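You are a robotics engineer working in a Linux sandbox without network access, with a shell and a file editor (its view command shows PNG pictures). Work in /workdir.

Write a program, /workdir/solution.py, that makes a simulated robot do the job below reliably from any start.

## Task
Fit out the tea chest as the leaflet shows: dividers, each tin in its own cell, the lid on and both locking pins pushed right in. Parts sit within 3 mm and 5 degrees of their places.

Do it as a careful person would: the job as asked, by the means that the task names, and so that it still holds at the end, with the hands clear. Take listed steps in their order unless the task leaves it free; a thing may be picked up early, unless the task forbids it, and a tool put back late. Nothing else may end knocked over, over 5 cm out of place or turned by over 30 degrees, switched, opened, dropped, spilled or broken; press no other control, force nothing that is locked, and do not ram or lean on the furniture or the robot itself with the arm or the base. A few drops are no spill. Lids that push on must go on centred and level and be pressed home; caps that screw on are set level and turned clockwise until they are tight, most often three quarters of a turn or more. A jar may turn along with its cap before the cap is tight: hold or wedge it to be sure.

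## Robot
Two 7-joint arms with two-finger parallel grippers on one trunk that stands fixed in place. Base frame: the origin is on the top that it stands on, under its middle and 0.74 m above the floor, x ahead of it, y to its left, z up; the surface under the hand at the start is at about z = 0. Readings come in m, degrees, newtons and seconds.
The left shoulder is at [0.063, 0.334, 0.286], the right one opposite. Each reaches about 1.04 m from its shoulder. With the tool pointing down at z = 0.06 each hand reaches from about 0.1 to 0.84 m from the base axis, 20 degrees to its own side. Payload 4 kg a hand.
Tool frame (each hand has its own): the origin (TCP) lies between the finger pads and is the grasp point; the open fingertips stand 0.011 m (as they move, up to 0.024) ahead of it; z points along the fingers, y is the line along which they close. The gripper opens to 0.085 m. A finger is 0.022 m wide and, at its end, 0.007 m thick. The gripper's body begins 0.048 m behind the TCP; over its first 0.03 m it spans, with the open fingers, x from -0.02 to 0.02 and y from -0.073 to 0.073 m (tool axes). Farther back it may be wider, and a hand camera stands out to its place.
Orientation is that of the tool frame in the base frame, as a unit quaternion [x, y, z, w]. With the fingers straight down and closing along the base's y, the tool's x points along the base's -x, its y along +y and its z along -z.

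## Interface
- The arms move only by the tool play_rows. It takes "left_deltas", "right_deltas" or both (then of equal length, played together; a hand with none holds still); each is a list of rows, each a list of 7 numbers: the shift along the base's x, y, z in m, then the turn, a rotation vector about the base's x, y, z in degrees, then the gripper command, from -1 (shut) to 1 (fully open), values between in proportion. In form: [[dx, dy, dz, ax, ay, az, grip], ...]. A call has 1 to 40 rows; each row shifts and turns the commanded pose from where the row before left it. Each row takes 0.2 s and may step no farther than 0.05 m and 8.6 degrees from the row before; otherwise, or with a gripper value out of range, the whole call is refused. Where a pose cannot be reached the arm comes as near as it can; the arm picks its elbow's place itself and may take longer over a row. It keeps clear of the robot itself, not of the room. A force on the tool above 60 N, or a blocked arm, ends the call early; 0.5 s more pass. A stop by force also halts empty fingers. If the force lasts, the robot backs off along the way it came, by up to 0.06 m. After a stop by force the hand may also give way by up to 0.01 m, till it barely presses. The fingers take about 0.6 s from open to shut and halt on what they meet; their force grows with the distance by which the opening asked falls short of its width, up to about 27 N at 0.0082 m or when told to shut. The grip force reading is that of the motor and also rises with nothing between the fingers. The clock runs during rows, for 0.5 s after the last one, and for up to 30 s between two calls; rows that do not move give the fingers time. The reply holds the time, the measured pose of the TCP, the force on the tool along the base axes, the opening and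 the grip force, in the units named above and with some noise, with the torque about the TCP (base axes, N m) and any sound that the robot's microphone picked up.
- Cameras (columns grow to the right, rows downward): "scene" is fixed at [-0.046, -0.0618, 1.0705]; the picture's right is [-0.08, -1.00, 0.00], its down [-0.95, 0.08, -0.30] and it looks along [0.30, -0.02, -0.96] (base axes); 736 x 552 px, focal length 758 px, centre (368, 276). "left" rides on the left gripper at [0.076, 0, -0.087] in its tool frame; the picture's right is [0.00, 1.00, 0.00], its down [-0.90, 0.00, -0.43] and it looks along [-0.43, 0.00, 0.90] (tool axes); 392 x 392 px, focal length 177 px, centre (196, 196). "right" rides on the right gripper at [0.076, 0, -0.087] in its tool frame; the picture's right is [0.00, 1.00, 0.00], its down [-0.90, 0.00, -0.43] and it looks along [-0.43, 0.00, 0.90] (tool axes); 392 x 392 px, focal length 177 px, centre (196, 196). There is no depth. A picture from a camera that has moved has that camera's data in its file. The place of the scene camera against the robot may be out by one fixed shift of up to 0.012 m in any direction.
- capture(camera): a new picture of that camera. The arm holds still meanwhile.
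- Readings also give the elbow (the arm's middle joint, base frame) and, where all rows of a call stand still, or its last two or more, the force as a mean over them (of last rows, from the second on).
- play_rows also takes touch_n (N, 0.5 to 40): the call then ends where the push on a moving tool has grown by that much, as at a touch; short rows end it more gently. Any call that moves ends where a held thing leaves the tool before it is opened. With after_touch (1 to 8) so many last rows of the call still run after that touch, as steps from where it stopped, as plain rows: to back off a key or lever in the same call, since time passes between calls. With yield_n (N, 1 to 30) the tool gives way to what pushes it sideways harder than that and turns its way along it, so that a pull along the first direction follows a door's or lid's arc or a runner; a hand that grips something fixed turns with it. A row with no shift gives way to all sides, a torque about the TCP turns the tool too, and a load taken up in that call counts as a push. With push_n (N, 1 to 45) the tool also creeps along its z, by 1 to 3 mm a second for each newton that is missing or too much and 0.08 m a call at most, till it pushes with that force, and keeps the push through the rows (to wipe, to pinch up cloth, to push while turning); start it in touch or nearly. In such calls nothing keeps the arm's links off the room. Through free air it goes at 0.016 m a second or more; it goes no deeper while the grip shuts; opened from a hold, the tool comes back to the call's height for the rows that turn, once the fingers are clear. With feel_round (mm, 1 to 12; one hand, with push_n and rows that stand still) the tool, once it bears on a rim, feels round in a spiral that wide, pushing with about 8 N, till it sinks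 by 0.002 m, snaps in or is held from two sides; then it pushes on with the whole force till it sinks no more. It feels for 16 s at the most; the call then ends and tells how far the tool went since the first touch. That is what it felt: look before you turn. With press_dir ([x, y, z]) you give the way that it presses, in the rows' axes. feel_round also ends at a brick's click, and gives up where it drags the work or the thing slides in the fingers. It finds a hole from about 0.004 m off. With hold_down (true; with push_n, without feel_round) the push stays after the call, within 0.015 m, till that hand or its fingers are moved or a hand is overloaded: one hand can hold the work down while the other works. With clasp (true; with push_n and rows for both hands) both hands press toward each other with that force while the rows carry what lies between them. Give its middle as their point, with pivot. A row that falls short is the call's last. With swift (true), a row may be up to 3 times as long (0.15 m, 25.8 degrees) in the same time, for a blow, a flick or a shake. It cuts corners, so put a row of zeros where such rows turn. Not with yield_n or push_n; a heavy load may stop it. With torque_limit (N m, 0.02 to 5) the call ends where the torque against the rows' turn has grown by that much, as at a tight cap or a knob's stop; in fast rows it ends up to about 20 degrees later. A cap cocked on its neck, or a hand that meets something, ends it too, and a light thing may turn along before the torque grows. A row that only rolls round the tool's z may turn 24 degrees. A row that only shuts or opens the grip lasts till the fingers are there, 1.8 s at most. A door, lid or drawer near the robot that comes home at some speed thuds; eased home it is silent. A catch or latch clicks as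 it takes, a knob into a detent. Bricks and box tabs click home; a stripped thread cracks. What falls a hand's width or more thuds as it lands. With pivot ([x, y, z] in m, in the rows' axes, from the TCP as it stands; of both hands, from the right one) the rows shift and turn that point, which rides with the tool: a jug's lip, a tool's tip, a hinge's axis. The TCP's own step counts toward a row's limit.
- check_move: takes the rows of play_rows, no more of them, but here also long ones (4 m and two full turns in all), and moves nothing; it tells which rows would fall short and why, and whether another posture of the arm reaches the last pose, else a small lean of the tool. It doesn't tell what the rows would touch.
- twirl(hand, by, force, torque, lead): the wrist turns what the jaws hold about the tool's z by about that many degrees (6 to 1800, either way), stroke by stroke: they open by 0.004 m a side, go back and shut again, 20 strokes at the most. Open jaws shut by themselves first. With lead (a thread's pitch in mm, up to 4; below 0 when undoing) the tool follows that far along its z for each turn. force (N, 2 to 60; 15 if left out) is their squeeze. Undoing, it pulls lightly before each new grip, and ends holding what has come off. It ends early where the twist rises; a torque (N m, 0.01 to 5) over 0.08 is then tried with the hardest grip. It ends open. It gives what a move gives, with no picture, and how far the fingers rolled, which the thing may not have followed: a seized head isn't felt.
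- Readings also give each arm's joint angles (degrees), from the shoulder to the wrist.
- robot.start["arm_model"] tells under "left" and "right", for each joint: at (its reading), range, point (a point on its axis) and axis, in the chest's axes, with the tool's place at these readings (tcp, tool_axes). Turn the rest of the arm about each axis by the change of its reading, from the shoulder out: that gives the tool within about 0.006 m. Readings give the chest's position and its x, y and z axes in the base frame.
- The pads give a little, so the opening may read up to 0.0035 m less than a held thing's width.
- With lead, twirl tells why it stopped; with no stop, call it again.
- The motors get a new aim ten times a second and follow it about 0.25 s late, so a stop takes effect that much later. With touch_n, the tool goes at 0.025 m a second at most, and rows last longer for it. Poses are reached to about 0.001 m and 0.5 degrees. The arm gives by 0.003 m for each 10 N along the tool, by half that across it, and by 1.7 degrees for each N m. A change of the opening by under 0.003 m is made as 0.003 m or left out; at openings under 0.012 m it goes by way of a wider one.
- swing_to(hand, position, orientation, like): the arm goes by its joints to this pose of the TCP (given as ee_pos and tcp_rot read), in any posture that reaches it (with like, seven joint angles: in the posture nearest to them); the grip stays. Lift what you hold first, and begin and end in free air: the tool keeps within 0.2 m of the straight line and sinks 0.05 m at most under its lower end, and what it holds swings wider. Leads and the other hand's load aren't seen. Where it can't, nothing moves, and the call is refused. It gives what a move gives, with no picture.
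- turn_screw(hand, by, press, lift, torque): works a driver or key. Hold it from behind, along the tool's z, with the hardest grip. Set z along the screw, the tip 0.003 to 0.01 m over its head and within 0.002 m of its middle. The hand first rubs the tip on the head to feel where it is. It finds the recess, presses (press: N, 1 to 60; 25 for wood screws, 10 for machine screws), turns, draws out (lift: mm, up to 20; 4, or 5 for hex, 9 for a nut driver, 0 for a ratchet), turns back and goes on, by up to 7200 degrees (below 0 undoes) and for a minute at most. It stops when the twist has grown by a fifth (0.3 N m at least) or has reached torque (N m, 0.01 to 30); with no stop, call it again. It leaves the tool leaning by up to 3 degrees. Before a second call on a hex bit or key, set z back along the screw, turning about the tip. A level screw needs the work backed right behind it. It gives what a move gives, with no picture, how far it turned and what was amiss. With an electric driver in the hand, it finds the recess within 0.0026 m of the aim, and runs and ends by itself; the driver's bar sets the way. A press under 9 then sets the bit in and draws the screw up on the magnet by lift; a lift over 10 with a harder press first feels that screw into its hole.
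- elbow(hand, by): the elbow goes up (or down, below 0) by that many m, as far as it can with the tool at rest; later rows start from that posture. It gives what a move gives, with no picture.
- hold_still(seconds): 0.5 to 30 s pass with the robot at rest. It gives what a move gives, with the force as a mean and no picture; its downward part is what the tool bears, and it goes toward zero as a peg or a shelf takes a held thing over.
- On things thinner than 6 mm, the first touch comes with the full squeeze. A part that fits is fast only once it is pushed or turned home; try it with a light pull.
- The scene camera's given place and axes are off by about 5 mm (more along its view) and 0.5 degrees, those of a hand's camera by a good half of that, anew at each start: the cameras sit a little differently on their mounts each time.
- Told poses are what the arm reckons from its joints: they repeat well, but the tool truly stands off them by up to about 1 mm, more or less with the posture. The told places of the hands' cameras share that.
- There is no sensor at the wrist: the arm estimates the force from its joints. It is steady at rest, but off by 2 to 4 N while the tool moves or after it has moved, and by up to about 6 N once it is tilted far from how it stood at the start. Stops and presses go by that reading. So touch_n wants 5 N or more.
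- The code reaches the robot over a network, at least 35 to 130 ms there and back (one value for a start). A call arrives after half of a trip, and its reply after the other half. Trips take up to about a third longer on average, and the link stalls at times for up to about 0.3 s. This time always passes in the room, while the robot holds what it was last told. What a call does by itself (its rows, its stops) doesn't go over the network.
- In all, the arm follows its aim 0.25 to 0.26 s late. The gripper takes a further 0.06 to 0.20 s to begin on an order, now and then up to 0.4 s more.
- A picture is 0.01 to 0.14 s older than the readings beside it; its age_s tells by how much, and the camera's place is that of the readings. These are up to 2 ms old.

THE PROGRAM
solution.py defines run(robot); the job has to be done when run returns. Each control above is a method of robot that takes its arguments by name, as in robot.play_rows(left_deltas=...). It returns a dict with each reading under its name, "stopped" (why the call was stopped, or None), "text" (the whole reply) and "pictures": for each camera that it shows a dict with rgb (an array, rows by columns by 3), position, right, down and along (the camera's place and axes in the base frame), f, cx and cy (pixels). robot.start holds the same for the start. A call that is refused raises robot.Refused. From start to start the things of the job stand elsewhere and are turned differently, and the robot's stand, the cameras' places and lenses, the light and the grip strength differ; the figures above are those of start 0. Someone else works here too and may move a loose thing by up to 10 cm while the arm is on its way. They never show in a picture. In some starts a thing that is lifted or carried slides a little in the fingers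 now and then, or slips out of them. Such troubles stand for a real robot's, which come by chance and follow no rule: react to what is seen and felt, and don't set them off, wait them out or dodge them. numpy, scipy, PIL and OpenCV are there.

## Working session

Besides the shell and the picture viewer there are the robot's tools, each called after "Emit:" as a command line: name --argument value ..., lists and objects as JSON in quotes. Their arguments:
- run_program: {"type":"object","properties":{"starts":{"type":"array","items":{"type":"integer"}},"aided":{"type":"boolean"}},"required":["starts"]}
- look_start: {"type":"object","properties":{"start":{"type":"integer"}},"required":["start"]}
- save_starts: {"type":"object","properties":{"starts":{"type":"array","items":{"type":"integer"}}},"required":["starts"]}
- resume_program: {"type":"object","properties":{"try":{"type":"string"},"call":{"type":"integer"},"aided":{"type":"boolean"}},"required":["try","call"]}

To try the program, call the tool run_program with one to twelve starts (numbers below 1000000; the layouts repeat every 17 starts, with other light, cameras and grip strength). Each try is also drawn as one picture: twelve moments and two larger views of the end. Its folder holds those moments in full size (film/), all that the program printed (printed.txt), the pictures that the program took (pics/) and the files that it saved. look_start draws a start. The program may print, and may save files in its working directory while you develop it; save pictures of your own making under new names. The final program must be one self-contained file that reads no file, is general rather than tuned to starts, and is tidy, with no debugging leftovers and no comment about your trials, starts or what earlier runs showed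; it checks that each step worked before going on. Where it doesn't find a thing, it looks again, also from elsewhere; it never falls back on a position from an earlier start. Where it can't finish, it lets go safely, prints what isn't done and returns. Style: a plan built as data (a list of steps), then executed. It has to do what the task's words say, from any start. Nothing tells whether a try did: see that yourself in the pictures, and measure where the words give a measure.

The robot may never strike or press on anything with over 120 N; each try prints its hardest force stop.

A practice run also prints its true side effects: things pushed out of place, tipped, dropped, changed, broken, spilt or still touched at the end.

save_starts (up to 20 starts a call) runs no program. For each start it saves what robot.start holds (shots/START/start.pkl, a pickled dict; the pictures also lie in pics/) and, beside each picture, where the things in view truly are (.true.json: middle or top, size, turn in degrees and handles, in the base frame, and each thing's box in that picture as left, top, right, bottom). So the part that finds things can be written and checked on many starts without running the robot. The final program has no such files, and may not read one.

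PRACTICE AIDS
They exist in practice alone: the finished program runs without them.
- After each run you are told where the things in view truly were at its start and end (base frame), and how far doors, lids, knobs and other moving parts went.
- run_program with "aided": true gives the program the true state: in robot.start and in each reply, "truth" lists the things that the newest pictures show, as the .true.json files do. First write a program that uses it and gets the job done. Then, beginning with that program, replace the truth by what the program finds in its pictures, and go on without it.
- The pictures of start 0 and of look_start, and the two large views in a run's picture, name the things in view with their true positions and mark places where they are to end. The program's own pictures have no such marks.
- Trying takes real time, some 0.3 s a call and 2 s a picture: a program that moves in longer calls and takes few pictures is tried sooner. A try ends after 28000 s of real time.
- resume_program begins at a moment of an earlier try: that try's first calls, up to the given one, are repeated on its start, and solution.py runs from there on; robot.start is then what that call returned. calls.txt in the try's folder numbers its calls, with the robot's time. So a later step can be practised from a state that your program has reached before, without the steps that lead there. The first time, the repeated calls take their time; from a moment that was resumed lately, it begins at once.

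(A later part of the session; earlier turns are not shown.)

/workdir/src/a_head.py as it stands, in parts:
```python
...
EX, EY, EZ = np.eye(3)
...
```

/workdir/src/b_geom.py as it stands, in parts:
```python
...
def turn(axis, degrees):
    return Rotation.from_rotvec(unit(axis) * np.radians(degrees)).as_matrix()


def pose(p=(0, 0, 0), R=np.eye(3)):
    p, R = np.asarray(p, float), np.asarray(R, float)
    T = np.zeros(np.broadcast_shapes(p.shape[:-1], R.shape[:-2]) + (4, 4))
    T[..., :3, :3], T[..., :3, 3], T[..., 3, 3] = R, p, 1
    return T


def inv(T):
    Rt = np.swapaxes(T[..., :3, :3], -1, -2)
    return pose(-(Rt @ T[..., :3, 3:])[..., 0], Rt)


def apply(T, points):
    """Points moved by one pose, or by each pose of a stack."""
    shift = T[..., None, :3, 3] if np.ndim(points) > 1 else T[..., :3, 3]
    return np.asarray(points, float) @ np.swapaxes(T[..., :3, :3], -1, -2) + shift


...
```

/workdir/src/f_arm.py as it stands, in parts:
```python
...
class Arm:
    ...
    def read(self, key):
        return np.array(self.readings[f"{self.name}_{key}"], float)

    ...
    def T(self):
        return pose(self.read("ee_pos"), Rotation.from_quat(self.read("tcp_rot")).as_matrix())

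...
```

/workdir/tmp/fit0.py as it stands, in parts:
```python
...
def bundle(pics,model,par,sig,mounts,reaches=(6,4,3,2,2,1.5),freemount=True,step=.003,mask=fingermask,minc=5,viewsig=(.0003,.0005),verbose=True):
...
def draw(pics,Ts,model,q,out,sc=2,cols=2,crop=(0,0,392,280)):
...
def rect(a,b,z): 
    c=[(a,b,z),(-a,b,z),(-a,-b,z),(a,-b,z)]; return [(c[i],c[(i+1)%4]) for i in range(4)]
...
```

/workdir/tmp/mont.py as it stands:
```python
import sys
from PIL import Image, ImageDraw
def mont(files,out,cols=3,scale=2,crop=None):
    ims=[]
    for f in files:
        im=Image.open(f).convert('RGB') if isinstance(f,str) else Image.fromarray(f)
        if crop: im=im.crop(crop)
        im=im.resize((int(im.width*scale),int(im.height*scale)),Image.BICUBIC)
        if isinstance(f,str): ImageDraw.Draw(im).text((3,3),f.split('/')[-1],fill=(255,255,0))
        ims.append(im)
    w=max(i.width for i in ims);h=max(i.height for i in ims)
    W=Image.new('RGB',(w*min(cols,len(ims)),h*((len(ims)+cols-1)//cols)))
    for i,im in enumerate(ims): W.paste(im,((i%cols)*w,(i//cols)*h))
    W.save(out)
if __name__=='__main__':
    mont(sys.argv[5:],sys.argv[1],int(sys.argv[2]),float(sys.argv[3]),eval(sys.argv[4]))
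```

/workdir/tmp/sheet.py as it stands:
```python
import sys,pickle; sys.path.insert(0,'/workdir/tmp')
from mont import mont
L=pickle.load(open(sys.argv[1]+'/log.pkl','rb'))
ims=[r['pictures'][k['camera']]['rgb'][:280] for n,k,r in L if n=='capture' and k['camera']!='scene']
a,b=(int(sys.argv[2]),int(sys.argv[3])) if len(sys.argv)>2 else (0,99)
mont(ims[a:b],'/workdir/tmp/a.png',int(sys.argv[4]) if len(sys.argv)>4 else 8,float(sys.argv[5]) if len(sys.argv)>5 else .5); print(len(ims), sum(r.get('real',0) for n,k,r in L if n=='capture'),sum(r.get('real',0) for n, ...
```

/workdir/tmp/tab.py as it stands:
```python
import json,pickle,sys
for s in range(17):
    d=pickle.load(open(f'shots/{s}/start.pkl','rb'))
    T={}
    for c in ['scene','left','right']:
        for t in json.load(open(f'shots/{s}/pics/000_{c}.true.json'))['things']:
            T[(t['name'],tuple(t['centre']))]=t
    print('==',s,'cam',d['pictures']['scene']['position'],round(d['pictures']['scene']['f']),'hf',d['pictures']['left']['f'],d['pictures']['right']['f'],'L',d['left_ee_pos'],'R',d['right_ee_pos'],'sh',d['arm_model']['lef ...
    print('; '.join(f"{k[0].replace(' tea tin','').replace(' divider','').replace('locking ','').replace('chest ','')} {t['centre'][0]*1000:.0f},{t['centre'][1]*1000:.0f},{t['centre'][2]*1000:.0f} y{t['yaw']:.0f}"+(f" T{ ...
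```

```bash
cd /workdir; python3 tmp/tab.py | head -150; ls runs/004_start0 shots/0 shots/0/pics; cat shots/0/pics/000_scene.true.json | head -c 2500
```

```text
== 0 cam [-0.046  -0.0618  1.0705] 758 hf 176.7 176.7 L [0.5824, -0.0562, 0.2663] R [0.4008, -0.471, 0.3533] sh [0.06, 0.33, -0.1283] [-0.0001, -0.0001, 0.2857]
black 68,-452,32 y83; blue 300,5,19 y2 T90; lid 356,214,44 y-88; green 116,64,32 y-15; pin 403,-330,19 y91; pin 404,-388,19 y-89; long 213,-365,29 y-89; long 258,-364,29 y-89; orange 65,132,32 y180; pink 356,69,41 y-88; purple 421,71,41 y-88; red 379,-479,41 y-53; short 303,-364,29 y-89; short 348,-363,29 y-89; white 85,225,32 y-60; yellow 309,-477,41 y170
== 1 cam [0.0241 0.1208 1.1027] 585 hf 176.7 176.7 L [0.4505, 0.091, 0.2768] R [0.451, -0.3031, 0.2574] sh [0.06, 0.33, -0.1283] [0.0, 0.0002, 0.2858]
black 252,-356,41 y-87; blue 321,226,41 y-86; lid 382,375,44 y-86; green 204,250,37 y21 T14; pin 423,-172,19 y93; pin 426,-230,19 y-87; long 235,-213,29 y-87; long 280,-211,29 y-87; orange 249,327,41 y-86; pink 397,185,37 y-58 T16; purple 459,211,41 y12; red 452,-373,41 y-111; short 325,-209,29 y-87; short 370,-207,29 y-87; white 163,350,32 y152; yellow 332,-352,41 y-87
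== 2 cam [-0.0017 -0.1418  1.1359] 675 hf 176.7 176.7 L [0.4273, 0.1688, 0.3089] R [0.4336, -0.1515, 0.342] sh [0.06, 0.33, -0.1283] [0.0001, -0.0, 0.286]
black 194,-266,36 y-147 T12; blue 318,286,41 y-12; lid 424,460,44 y-70; green 158,295,32 y44; pin 452,-191,19 y-98; pin 460,-133,19 y82; long 267,-139,29 y-98; long 312,-145,29 y-98; orange 259,401,41 y-2; pink 403,280,41 y-88; purple 468,281,41 y-88; red 494,-370,19 y84 T90; short 356,-151,29 y-98; short 401,-157,29 y-98; white 255,498,41 y84; yellow 356,-347,38 y131 T18
== 3 cam [-0.4452  1.0041  1.2123] 758 hf 176.7 176.7 L [0.4587, -0.0313, 0.3607] R [0.4774, -0.5814, 0.2678] sh [0.06, 0.33, -0.1283] [0.0, -0.0001, 0.2857]
black 59,-512,32 y-38; blue 324,5,41 y-90; lid 394,150,44 y-90; cruet stand 617,-560,43 y-77; green 231,42,41 y-90; pin 459,-455,19 y-91; pin 460,-397,19 y89; long 270,-424,29 y-91; long 315,-426,29 y-91; orange 90,20,32 y120; pink 389,5,41 y-90; purple 476,5,41 y-94; red 436,-571,41 y-91; short 360,-427,29 y-91; short 405,-428,29 y-91; yellow 338,-592,41 y-73
== 4 cam [0.0233 0.0588 1.1039] 538 hf 176.7 176.7 L [0.4597, -0.0026, 0.3607] R [0.4385, -0.4193, 0.3584] sh [0.06, 0.33, -0.1283] [0.0001, 0.0, 0.2858]
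black 136,-409,36 y20 T14; blue 259,158,41 y28; lid 344,300,44 y-90; green 83,163,32 y-160; pin 374,-218,19 y93; pin 377,-276,19 y-87; long 186,-259,29 y-87; long 231,-257,29 y-87; orange 154,277,36 y-159 T16; pink 339,155,41 y-90; purple 417,130,41 y-146; red 389,-397,41 y-60; short 276,-255,29 y-87; short 321,-252,29 y-87; white 46,232,32 y-71; yellow 283,-397,41 y-87
== 5 cam [-0.0632  0.4277  1.3705] 750 hf 176.7 176.7 L [0.4689, 0.2752, 0.2777] R [0.4383, -0.1388, 0.2974] sh [0.06, 0.33, -0.1283] [0.0, -0.0003, 0.2857]
black 239,-247,41 y-53; blue 332,326,41 y-91; lid 403,470,44 y-91; green 267,346,41 y-91; pin 440,-66,19 y92; pin 442,-124,19 y-88; long 251,-105,29 y-88; long 296,-104,29 y-88; orange 159,334,32 y20; pink 397,325,41 y-91; purple 464,282,38 y117 T19; red 441,-187,41 y32; short 341,-102,29 y-88; short 386,-100,29 y-88; white 94,473,32 y101; yellow 332,-227,41 y143
== 6 cam [-0.4031  0.9275  1.0717] 758 hf 176.7 176.7 L [0.4079, 0.2108, 0.3164] R [0.4475, -0.1061, 0.2752] sh [0.06, 0.33, -0.1283] [0.0001, 0.0, 0.2858]
black 232,-262,41 y114; blue 294,308,41 y-171; lid 397,537,44 y-96; green 167,291,19 y109 T90; pin 423,-81,19 y94; pin 427,-139,19 y-86; long 236,-125,29 y-86; long 281,-122,29 y-86; orange 210,407,38 y25 T24; pink 389,305,41 y-90; purple 461,286,41 y31; red 464,-310,37 y-74 T17; short 325,-119,29 y-86; short 370,-117,29 y-86; white 240,594,32 y59; yellow 334,-262,41 y-86
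== 7 cam [-0.069  -0.3707  0.997 ] 706 hf 176.7 176.7 L [0.4826, 0.2507, 0.2673] R [0.4246, -0.1764, 0.3538] sh [0.06, 0.33, -0.1283] [0.0, -0.0001, 0.2855]
black 248,-247,41 y-94; blue 289,296,41 y-94; lid 419,470,44 y125; green 230,329,41 y-102; pin 436,-143,19 y-94; pin 440,-86,19 y86; long 248,-104,29 y-94; long 293,-107,29 y-94; orange 172,426,32 y38; pink 361,296,41 y-66; purple 468,292,41 y-155; red 469,-309,37 y-29 T18; short 338,-110,29 y-94; short 383,-114,29 y-94; white 170,497,32 y-174; yellow 304,-268,41 y-15
== 8 cam [-0.0701  0.011   1.1444] 614 hf 176.7 176.7 L [0.3694, -0.07, 0.3603] R [0.4948, -0.5334, 0.3129] sh [0.06, 0.33, -0.1283] [-0.0, -0.0, 0.2859]
black 156,-438,41 y-146; blue 224,105,41 y-90; lid 294,250,44 y-90; green 146,126,41 y-169; pin 352,-343,19 y-92; pin 354,-285,19 y88; long 163,-311,29 y-92; long 208,-312,29 y-92; orange 68,221,19 y-80 T90; pink 294,47,35 y179 T39; purple 405,112,34 y-70 T44; red 363,-399,41 y33; short 253,-314,29 y-92; short 298,-315,29 y-92; white 1,211,32 y-22; yellow 220,-491,41 y-88
== 9 cam [-0.0952  0.0978  1.1619] 668 hf 176.7 176.7 L [0.4599, 0.0124, 0.3605] R [0.4799, -0.4574, 0.3251] sh [0.06, 0.33, -0.1283] [0.0, -0.0001, 0.2857]
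black -25,-238,32 y66; blue 236,173,37 y-138 T17; lid 307,362,44 y-90; green 171,239,41 y-90; leaflet 521,48,133 y-91; pin 359,-186,19 y94; pin 363,-244,19 y-86; long 172,-233,29 y-86; long 217,-229,29 y-86; orange 95,230,32 y-8; pink 301,218,41 y-90; purple 384,210,41 y100; red 382,-380,41 y46; short 262,-226,29 y-86; short 307,-222,29 y-86; yellow 276,-324,41 y-172
== 10 cam [-0.4463  0.9325  1.4168] 758 hf 176.7 176.7 L [0.5487, 0.3543, 0.2549] R [0.4498, -0.0953, 0.3115] sh [0.06, 0.33, -0.1283] [-0.0001, -0.0001, 0.2857]
black 91,-205,32 y167; blue 324,305,41 y-90; lid 394,450,44 y-90; green 230,321,41 y149; pin 457,-125,19 y-92; pin 459,-67,19 y88; long 268,-92,29 y-92; long 313,-94,29 y-92; orange 268,405,41 y14; pink 389,305,41 y-90; purple 454,305,41 y-90; red 450,-204,41 y169; short 358,-95,29 y-92; short 403,-97,29 y-92; white 205,500,36 y174 T14; yellow 353,-238,41 y-92
== 11 cam [-0.0597 -0.3664  0.9367] 612 hf 176.7 176.7 L [0.437, 0.1427, 0.2748] R [0.4828, -0.2504, 0.3199] sh [0.06, 0.33, -0.1283] [-0.0, 0.0001, 0.2857]
black 241,-326,41 y127; blue 324,205,41 y-90; lid 408,383,44 y-112; green 167,245,32 y92; pin 430,-224,19 y-90; pin 431,-167,19 y90; long 241,-197,29 y-90; long 286,-198,29 y-90; orange 197,345,32 y-32; pink 389,205,41 y-90; purple 476,202,41 y-62; red 427,-314,41 y99; short 331,-198,29 y-90; short 376,-198,29 y-90; white 257,459,38 y121 T17; yellow 331,-325,41 y-130
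== 12 cam [ 0.0014 -0.6619  0.983 ] 684 hf 176.7 176.7 L [0.4574, -0.0455, 0.3608] R [0.401, -0.4819, 0.3506] sh [0.06, 0.33, -0.1283] [0.0001, 0.0001, 0.2859]
black 58,-431,32 y-8; blue 324,5,41 y-90; lid 370,166,44 y91; green 211,41,37 y-50 T15; pin 451,-437,19 y-92; pin 454,-379,19 y88; long 263,-404,29 y-92; long 307,-406,29 y-92; orange 127,98,32 y165; pink 389,5,41 y-90; purple 453,-24,41 y39; red 449,-540,41 y-135; short 352,-407,29 y-92; short 397,-409,29 y-92; white 196,283,19 y46 T90; yellow 347,-550,41 y-92
== 13 cam [ 0.0062 -0.0266  1.1134] 660 hf 176.7 176.7 L [0.457, 0.0493, 0.2639] R [0.4726, -0.269, 0.3404] sh [0.06, 0.33, -0.1283] [-0.0, 0.0003, 0.2859]
black 113,-209,32 y55; blue 318,233,41 y-32; lid 418,387,44 y-91; green 203,233,19 y-61 T90; pin 440,-222,19 y-90; pin 440,-164,19 y90; long 250,-197,29 y-90; long 295,-196,29 y-90; orange 133,247,32 y64; pink 410,242,41 y-91; purple 466,155,24 y92 T90; red 408,-365,41 y-57; short 340,-196,29 y-90; short 385,-196,29 y-90; white 262,422,41 y-163; yellow 321,-350,41 y-83
== 14 cam [-0.1814  0.3137  0.8969] 546 hf 176.7 176.7 L [0.4599, -0.0011, 0.36] R [0.4433, -0.608, 0.2748] sh [0.06, 0.33, -0.1283] [-0.0001, -0.0002, 0.2857]
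black 170,-499,32 y45; blue 329,16,41 y-89; lid 431,178,44 y23; green 263,35,41 y-89; pin 458,-392,19 y93; pin 461,-450,19 y-87; long 270,-433,29 y-87; long 315,-431,29 y-87; orange 154,63,32 y-14; pink 394,16,41 y-89; purple 466,-12,41 y13; red 482,-532,41 y28; short 360,-429,29 y-87; short 405,-427,29 y-87; white 99,197,32 y79; yellow 380,-538,41 y49
== 15 cam [-0.1251  0.0611  1.1756] 536 hf 176.7 176.7 L [0.3697, -0.0706, 0.3604] R [0.4121, -0.5838, 0.2951] sh [0.06, 0.33, -0.1283] [-0.0001, 0.0, 0.286]
black 69,-438,32 y50; blue 275,45,41 y-91; lid 348,188,44 y-91; green 133,97,19 y-124 T90; pin 405,-330,19 y94; pin 409,-388,19 y-86; long 218,-375,29 y-86; long 263,-372,29 y-86; orange 101,146,32 y-128; pink 340,43,41 y-91; purple 405,42,41 y-91; red 448,-590,19 y-144 T90; short 307,-369,29 y-86; short 352,-366,29 y-86; white 166,341,32 y2; yellow 344,-518,41 y90
== 16 cam [-0.0894  0.2838  0.948 ] 533 hf 176.7 176.7 L [0.5405, -0.0517, 0.2945] R [0.4769, -0.5382, 0.2604] sh [0.06, 0.33, -0.1283] [-0.0001, -0.0, 0.2857]
black 182,-514,35 y79 T17; blue 333,-44,38 y-103 T44; lid 418,155,44 y-92; green 131,42,32 y-127; pin 427,-376,19 y91; pin 428,-434,19 y-89; long 237,-411,29 y-89; long 282,-410,29 y-89; orange 145,116,32 y-13; pink 409,10,41 y-92; purple 484,20,41 y81; red 421,-575,41 y120; short 327,-410,29 y-89; short 372,-409,29 y-89; white 137,212,32 y-98; yellow 309,-587,41 y179
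runs/004_start0:
calls.txt
film
film.png
log.pkl
pics
printed.txt
solution.py

shots/0:
pics
start.pkl

shots/0/pics:
000_left.json
000_left.png
000_left.true.json
000_right.json
000_right.png
000_right.true.json
000_scene.json
000_scene.png
000_scene.true.json
{"time_s": 0.0, "things": [{"name": "long divider", "centre": [0.213, -0.365, 0.029], "size": [0.164, 0.005, 0.04], "yaw": -89.0, "tilt": 0, "foot_top_z": [0.009, 0.049], "box": [503, 292, 617, 313]}, {"name": "short divider", "centre": [0.303, -0.364, 0.029], "size": [0.134, 0.005, 0.04], "yaw": -89.0, "tilt": 0, "foot_top_z": [0.009, 0.049], "box": [504, 233, 600, 253]}, {"name": "long divider", "centre": [0.258, -0.364, 0.029], "size": [0.164, 0.005, 0.04], "yaw": -89.0, "tilt": 0, "foot_top_z": [0.009, 0.049], "box": [498, 262, 616, 283]}, {"name": "short divider", "centre": [0.348, -0.363, 0.029], "size": [0.134, 0.005, 0.04], "yaw": -89.0, "tilt": 0, "foot_top_z": [0.009, 0.049], "box": [500, 204, 594, 225]}, {"name": "red tea tin", "centre": [0.379, -0.479, 0.041], "size": [0.047, 0.037, 0.063], "yaw": -53.0, "tilt": 0, "foot_top_z": [0.009, 0.072], "box": [598, 161, 648, 211]}, {"name": "blue tea tin", "centre": [0.3, 0.005, 0.019], "size": [0.047, 0.037, 0.063], "yaw": 2.0, "tilt": 90, "foot_top_z": [0.0, 0.037], "box": [276, 247, 323, 287]}, {"name": "yellow tea tin", "centre": [0.309, -0.477, 0.041], "size": [0.047, 0.037, 0.063], "yaw": 170.0, "tilt": 0, "foot_top_z": [0.009, 0.072], "box": [611, 207, 650, 253]}, {"name": "green tea tin", "centre": [0.116, 0.064, 0.032], "size": [0.047, 0.037, 0.063], "yaw": -15.0, "tilt": 0, "foot_top_z": [0.0, 0.063], "box": [244, 373, 281, 416]}, {"name": "black tea tin", "centre": [0.068, -0.452, 0.032], "size": [0.047, 0.037, 0.063], "yaw": 83.0, "tilt": 0, "foot_top_z":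 [0.0, 0.063], "box": [648, 403, 669, 416]}, {"name": "orange tea tin", "centre": [0.065, 0.132, 0.032], "size": [0.047, 0.037, 0.063], "yaw": 180.0, "tilt": 0, "foot_top_z": [0.0, 0.063], "box": [195, 416, 232, 457]}, {"name": "purple tea tin", "centre": [0.421, 0.071, 0.041], "size": [0.047, 0.037, 0.063], "yaw": -88.0, "tilt": 0, "foot_top_z": [0.009, 0.072], "box": [229, 167, 268, 209]}, {"name": "white tea tin", "centre": [0.085, 0.225, 0.032], "size": [0.047, 0.037, 0.063], "yaw": -60.0, "tilt": 0, "foot_top_z": [0.0, 0.063], "box": [117, 405, 171, 449]}, {"name": "pink tea tin", "centre": [0.356, 0.069, 0.041], "size": [0.047, 0.037, 0.063], "yaw": -88.0, "tilt": 0, "foot_top_z": [0.009, 0.072], "box": [232, 208, 272, 249]}, {"name": "chest lid", "centre": [0.356, 0.214, 0.044], "size": [0.187, 0.157, 0.069], "yaw": -88.0, "tilt": 0, "foot_top_z": [0.009, 0.078], "box": [84, 178, 224, 302]}, {"name": "locking pin", "centre": [0.403, 
```

View /workdir/start0/pics/000_scene.png

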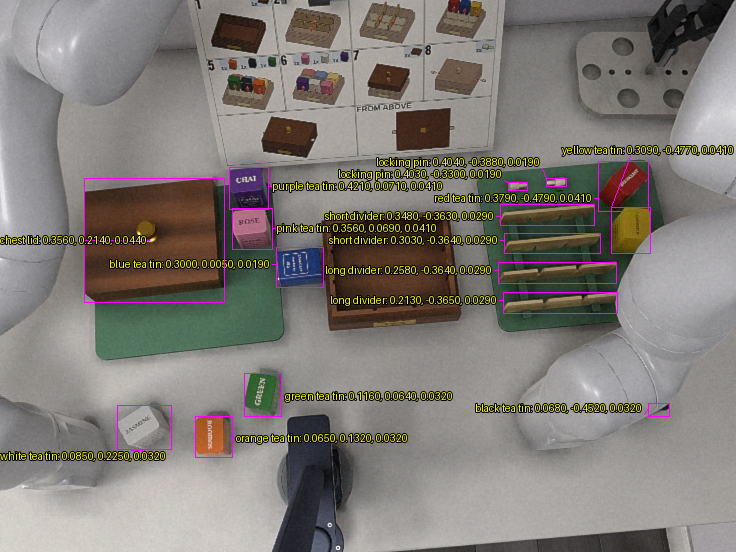

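```bash
cd /workdir; python3 tmp/sheet.py runs/004_start0 0 30 5 1.0; python3 - <<'E'
import pickle
L=pickle.load(open('runs/004_start0/log.pkl','rb'))
print([ (i,r['tag']) for i,(n,k,r) in enumerate([x for x in L if x[0]=='capture'])])
c=[x for x in L if x[0]=='capture'][3][2]
print(c.keys()); print({k:v for k,v in list(c['pictures'].values())[0].items() if k!='rgb'}); print(c['text'][:600])
c=[x for x in L if x[0]=='swing_to'][3][2]; print(c['text'])
E
```

```text
54 21.296510696411133 214.40571093559265
[(0, ('first',)), (1, ('first',)), (2, ('calib',)), (3, ('calib',)), (4, ('calib',)), (5, ('calib',)), (6, ('survey',)), (7, ('survey',)), (8, ('survey',)), (9, ('survey',)), (10, ('close', 'blue tea tin')), (11, ('close', 'blue tea tin')), (12, ('close', 'blue tea tin')), (13, ('close', 'green tea tin')), (14, ('close', 'green tea tin')), (15, ('close', 'green tea tin')), (16, ('close', 'orange tea tin')), (17, ('close', 'orange tea tin')), (18, ('close', 'orange tea tin')), (19, ('close', 'purple tea tin')), (20, ('close', 'purple tea tin')), (21, ('close', 'purple tea tin')), (22, ('close', 'white tea tin')), (23, ('close', 'white tea tin')), (24, ('close', 'white tea tin')), (25, ('close', 'pink tea tin')), (26, ('close', 'pink tea tin')), (27, ('close', 'pink tea tin')), (28, ('close', 'chest lid')), (29, ('close', 'chest lid')), (30, ('close', 'chest lid')), (31, ('calib',)), (32, ('calib',)), (33, ('calib',)), (34, ('calib',)), (35, ('survey',)), (36, ('survey',)), (37, ('survey',)), (38, ('survey',)), (39, ('close', 'red tea tin')), (40, ('close', 'red tea tin')), (41, ('close', 'red tea tin')), (42, ('close', 'yellow tea tin')), (43, ('close', 'yellow tea tin')), (44, ('close', 'yellow tea tin')), (45, ('close', 'black tea tin')), (46, ('close', 'black tea tin')),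 (47, ('close', 'black tea tin')), (48, ('rack',)), (49, ('rack',)), (50, ('rack',)), (51, ('rack',)), (52, ('rack',)), (53, ('rack',)), (54, ('scene',))]
dict_keys(['stopped', 'text', 'taken', 'truth', 'pictures', 'tag', 'real'])
{'position': array([ 0.2851, -0.1616,  0.2171]), 'right': array([-1.    ,  0.0017,  0.0046]), 'down': array([0.0035, 0.9031, 0.4295]), 'along': array([-0.0035,  0.4295, -0.9031]), 'f': 176.7, 'cx': 196.0, 'cy': 196.0, 'age_s': 0.022}
taken
time: 20.5
left_ee_pos: [0.2491, -0.1279, 0.1599]
left_tcp_rot: [1.0, 0.001, 0.001, 0.001]
left_force: [-0.3, 0.6, -0.9]
left_torque: [-0.12, 0.11, -0.01]
left_finger_gap: 0.0851
left_grip_force: 0.0
left_joint angles: [67.7, 33.0, 0.4, 89.5, -0.2, 57.3, -67.3]
left_elbow: [0.152, 0.1199, 0.6391]
right_ee_pos: [0.4706, -0.329, 0.8912]
right_tcp_rot: [-0.209, 0.738, -0.178, 0.617]
right_force: [0.9, 0.4, -0.8]
right_torque: [-0.08, -0.28, 0.15]
right_finger_gap: 0.0851
right_grip_force: 0.0
right_joint angles: [-0.6, -12.0, -0.5, 49.9, 0.1, 62.2, -148.3]
right_elbow: [-0.027, -0.3339, 0.6968]
chest position: [-0.0001, -0.0001, 0.2857]
chest axes: [[1.0, 0.0, 0.0], [0.0, 1.0, 0.0], [0.0, 0.0, 1.0]]
```

View /workdir/tmp/a.png

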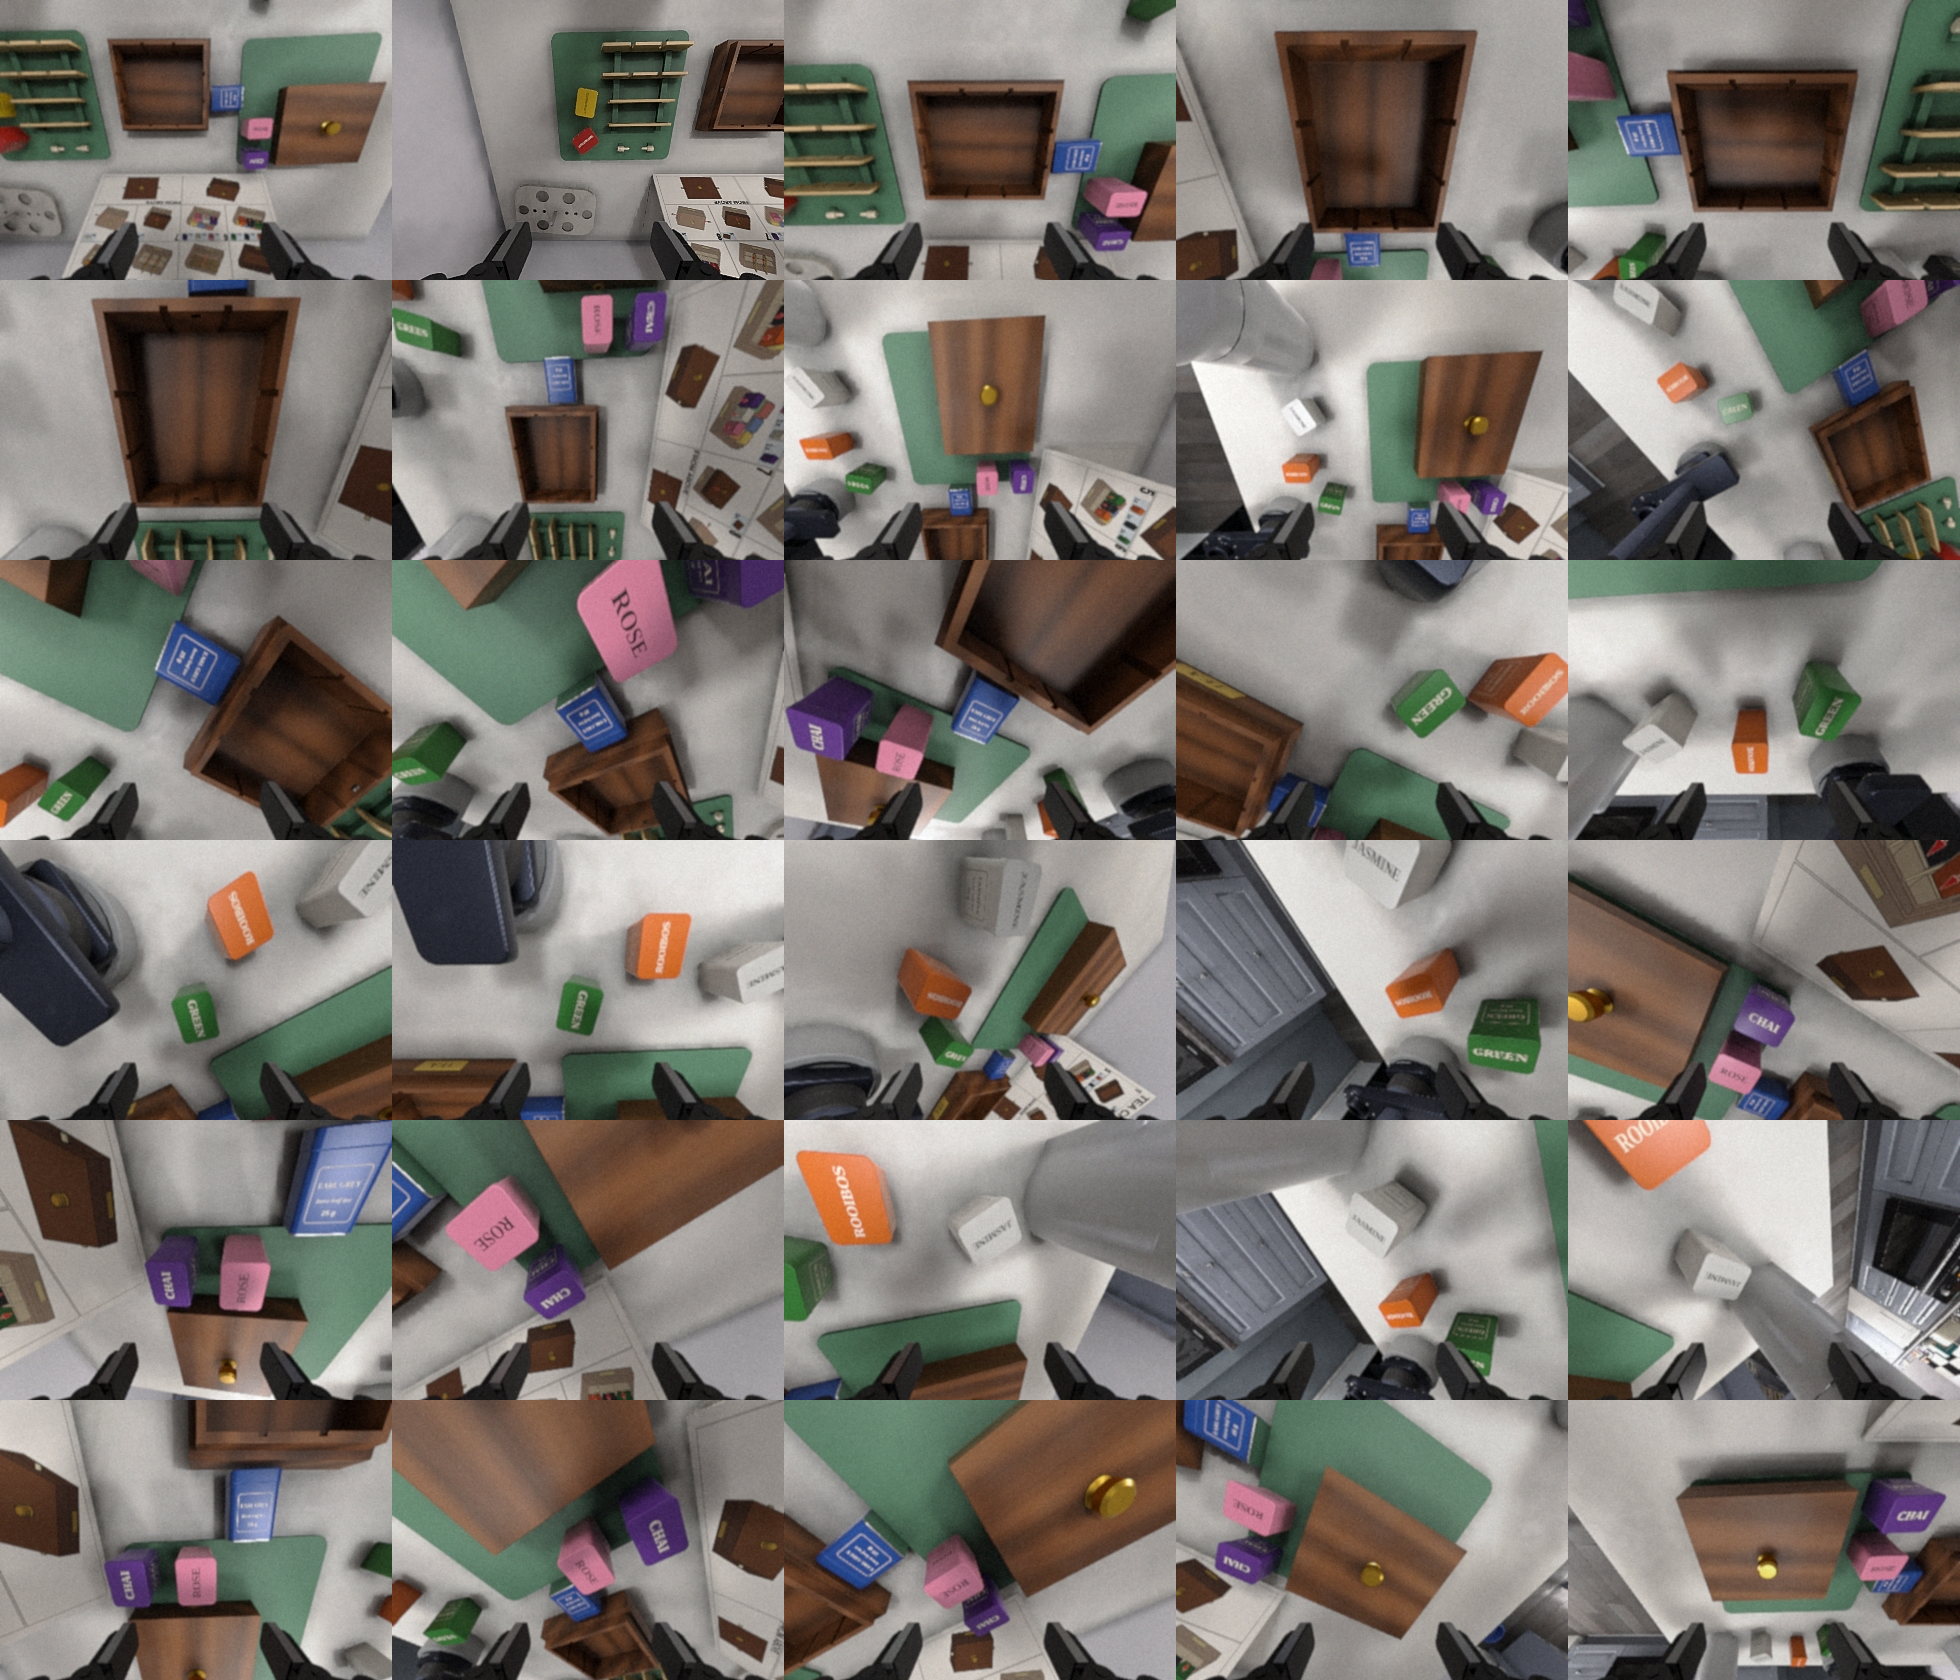

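```bash
cd /workdir; cat > tmp/geo.py <<'E'
import sys,pickle
for _f in ('a_head','b_geom'): exec(open(f'/workdir/src/{_f}.py').read())
from scipy.optimize import least_squares
from scipy.ndimage import map_coordinates, gaussian_filter1d
def camT(p): return pose(p['position'],np.array([p['right'],p['down'],p['along']]).T)
def proj(T,p,P):
    Q=apply(inv(T),P); return np.c_[p['f']*Q[:,0]/Q[:,2]+p['cx']-.5,p['f']*Q[:,1]/Q[:,2]+p['cy']-.5],Q[:,2]
def hit(T,p,u,v,z):
    d=T[:3,:3]@np.array([(u+.5-p['cx'])/p['f'],(v+.5-p['cy'])/p['f'],1]); return T[:3,3]+d*(z-T[2,3])/d[2]
def pics_of(run):
    L=pickle.load(open(f'/workdir/runs/{run}/log.pkl','rb'))
    return [dict(r['pictures'][k['camera']],cam=k['camera'],tag=r['tag'],truth=r.get('truth')) for n,k,r in L if n=='capture']
E
python3 - <<'E'
import sys; sys.path.insert(0,'tmp')
from geo import *
from mont import mont
L=pickle.load(open('runs/002_start0/log.pkl','rb')); print(len(L),[ (i,p['cam'],np.round(p['position'],2).tolist()) for i,p in enumerate(L)])
g=lambda im:(255*(im/255.)**.6).astype(np.uint8)
mont([g(p['rgb'][:300]) for p in L if p['cam']!='scene'][:20],'tmp/a.png',5,1)
E
```

```text
22 [(0, 'left', [0.31, -0.05, 0.37]), (1, 'left', [0.42, 0.04, 0.29]), (2, 'left', [0.42, -0.03, 0.29]), (3, 'left', [0.42, -0.1, 0.29]), (4, 'left', [0.42, -0.17, 0.29]), (5, 'left', [0.39, -0.17, 0.23]), (6, 'left', [0.39, -0.1, 0.23]), (7, 'left', [0.39, -0.03, 0.23]), (8, 'left', [0.39, 0.04, 0.22]), (9, 'left', [0.28, -0.11, 0.29]), (10, 'left', [0.28, -0.11, 0.19]), (11, 'left', [0.22, -0.11, 0.18]), (12, 'left', [0.3, -0.03, 0.18]), (13, 'left', [0.3, 0.01, 0.2]), (14, 'left', [0.32, 0.2, 0.25]), (15, 'left', [0.36, 0.38, 0.22]), (16, 'right', [0.27, -0.36, 0.29]), (17, 'right', [0.2, -0.36, 0.18]), (18, 'right', [0.27, -0.36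, 0.17]), (19, 'right', [0.36, -0.36, 0.14]), (20, 'right', [0.12, -0.36, 0.28]), (21, 'scene', [-0.05, -0.06, 1.07])]
```

View /workdir/tmp/a.png

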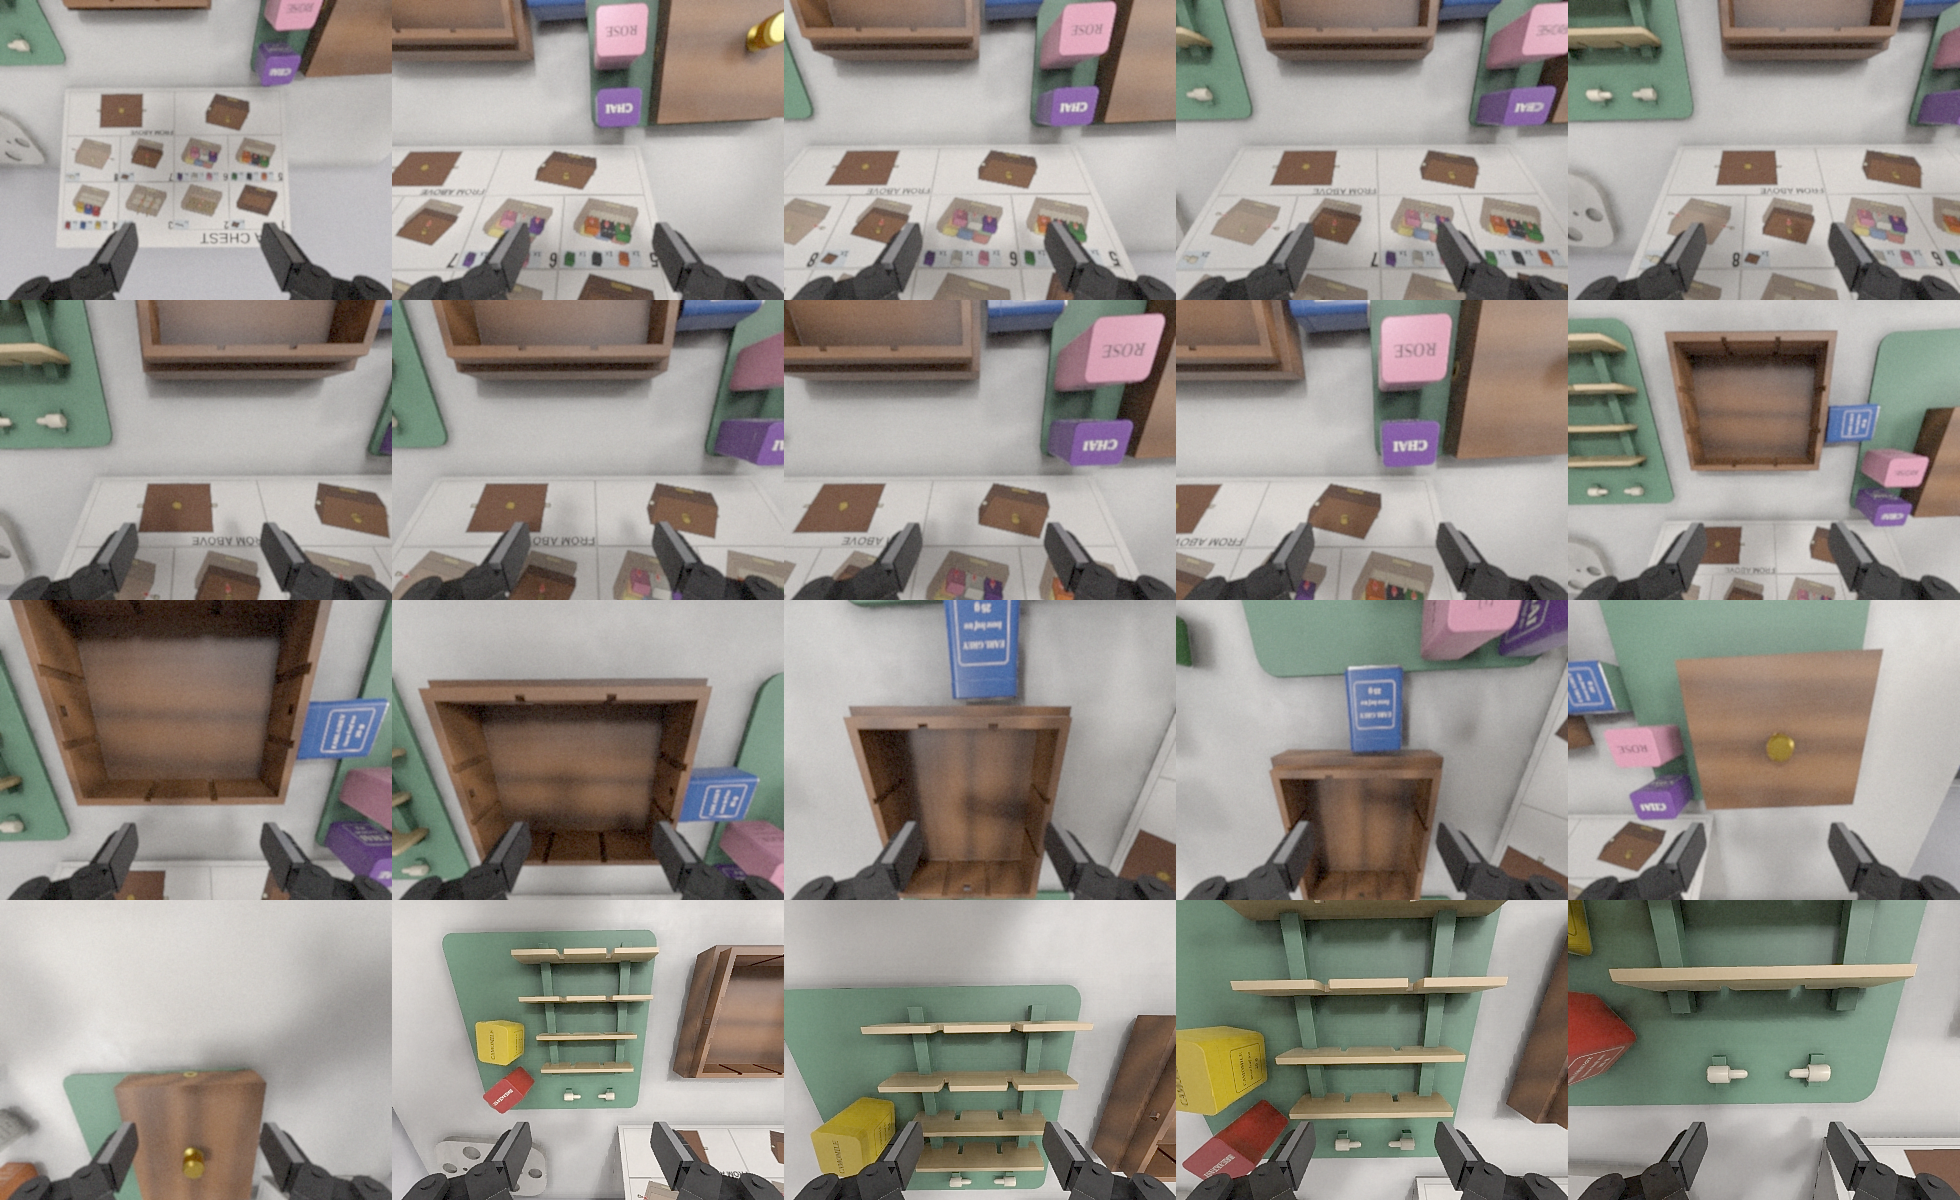

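```bash
cd /workdir; cat > tmp/fit2.py <<'E'
from fit0 import *
m={'left':np.r_[-.00261,.00124,-.00025,np.radians([.12,.06,.24])],'right':np.r_[-.00252,.0009,-.00072,np.radians([.01,.23,.03])]}
P=pics_of('004_start0'); L=pickle.load(open('runs/002_start0/log.pkl','rb'))
def circ(r,z,n=16): 
    a=np.arange(n+1)*2*np.pi/n; c=np.c_[r*np.cos(a),r*np.sin(a),z+0*a]; return list(zip(c,c[1:]))
def lid(q):
    a,b,z0,z1=q['a'],q['b'],q['z0'],q['z1']
    S=rect(a,b,z0)+rect(a,b,z1)+[((i*a,j*b,z0),(i*a,j*b,z1)) for i in(1,-1) for j in(1,-1)]+circ(q['r'],q['zk'])
    return S,[((-a,-b,z0),(a,b,z1))],pose([q['x'],q['y'],0],turn(EZ,np.degrees(q['yaw'])))
Q=dict(x=.356,y=.214,yaw=.035,a=.0785,b=.0935,z0=.009,z1=.054,r=.012,zk=.078)
pics=[P[i] for i in (7,8,28,29,30,17,19)]+[L[14],L[15]]
q,m,Ts=bundle(pics,lid,Q,dict(x=.002,y=.002,yaw=.02,z1=.01,r=.003,zk=.002),m,reaches=(8,6,4,3),freemount=False)
q,m,Ts=bundle(pics,lid,q,dict(x=.002,y=.002,yaw=.02,z1=.01,r=.003,zk=.002,a=.002,b=.002),m,reaches=(3,2,2,1.5),freemount=False)
draw([pics[i] for i in (2,3,5,8)],[Ts[i] for i in (2,3,5,8)],lid,q,'tmp/a.png',crop=(0,0,392,330))
E
cd /workdir; PYTHONPATH=tmp python3 tmp/fit2.py; sed -i '/^print(\[tri/,$d' tmp/fit1.py; sed -i 's/^draw.*//' tmp/fit1.py; PYTHONPATH=tmp python3 tmp/fit1.py
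```

```text
Traceback (most recent call last):
  File "/workdir/tmp/fit2.py", line 1, in <module>
    from fit0 import *
  File "/workdir/tmp/fit0.py", line 3, in <module>
    from geo import *
  File "/workdir/tmp/geo.py", line 2, in <module>
    for _f in ('a_head','b_geom'): exec(open(f'/workdir/src/{_f}.py').read())
                                   ~~~~^^^^^^^^^^^^^^^^^^^^^^^^^^^^^^^^^^^^^^
  File "<string>", line 10, in <module>
ModuleNotFoundError: No module named 'cv2'
Traceback (most recent call last):
  File "/workdir/tmp/fit1.py", line 1, in <module>
    from fit0 import *
  File "/workdir/tmp/fit0.py", line 3, in <module>
    from geo import *
  File "/workdir/tmp/geo.py", line 2, in <module>
    for _f in ('a_head','b_geom'): exec(open(f'/workdir/src/{_f}.py').read())
                                   ~~~~^^^^^^^^^^^^^^^^^^^^^^^^^^^^^^^^^^^^^^
  File "<string>", line 10, in <module>
ModuleNotFoundError: No module named 'cv2'
```

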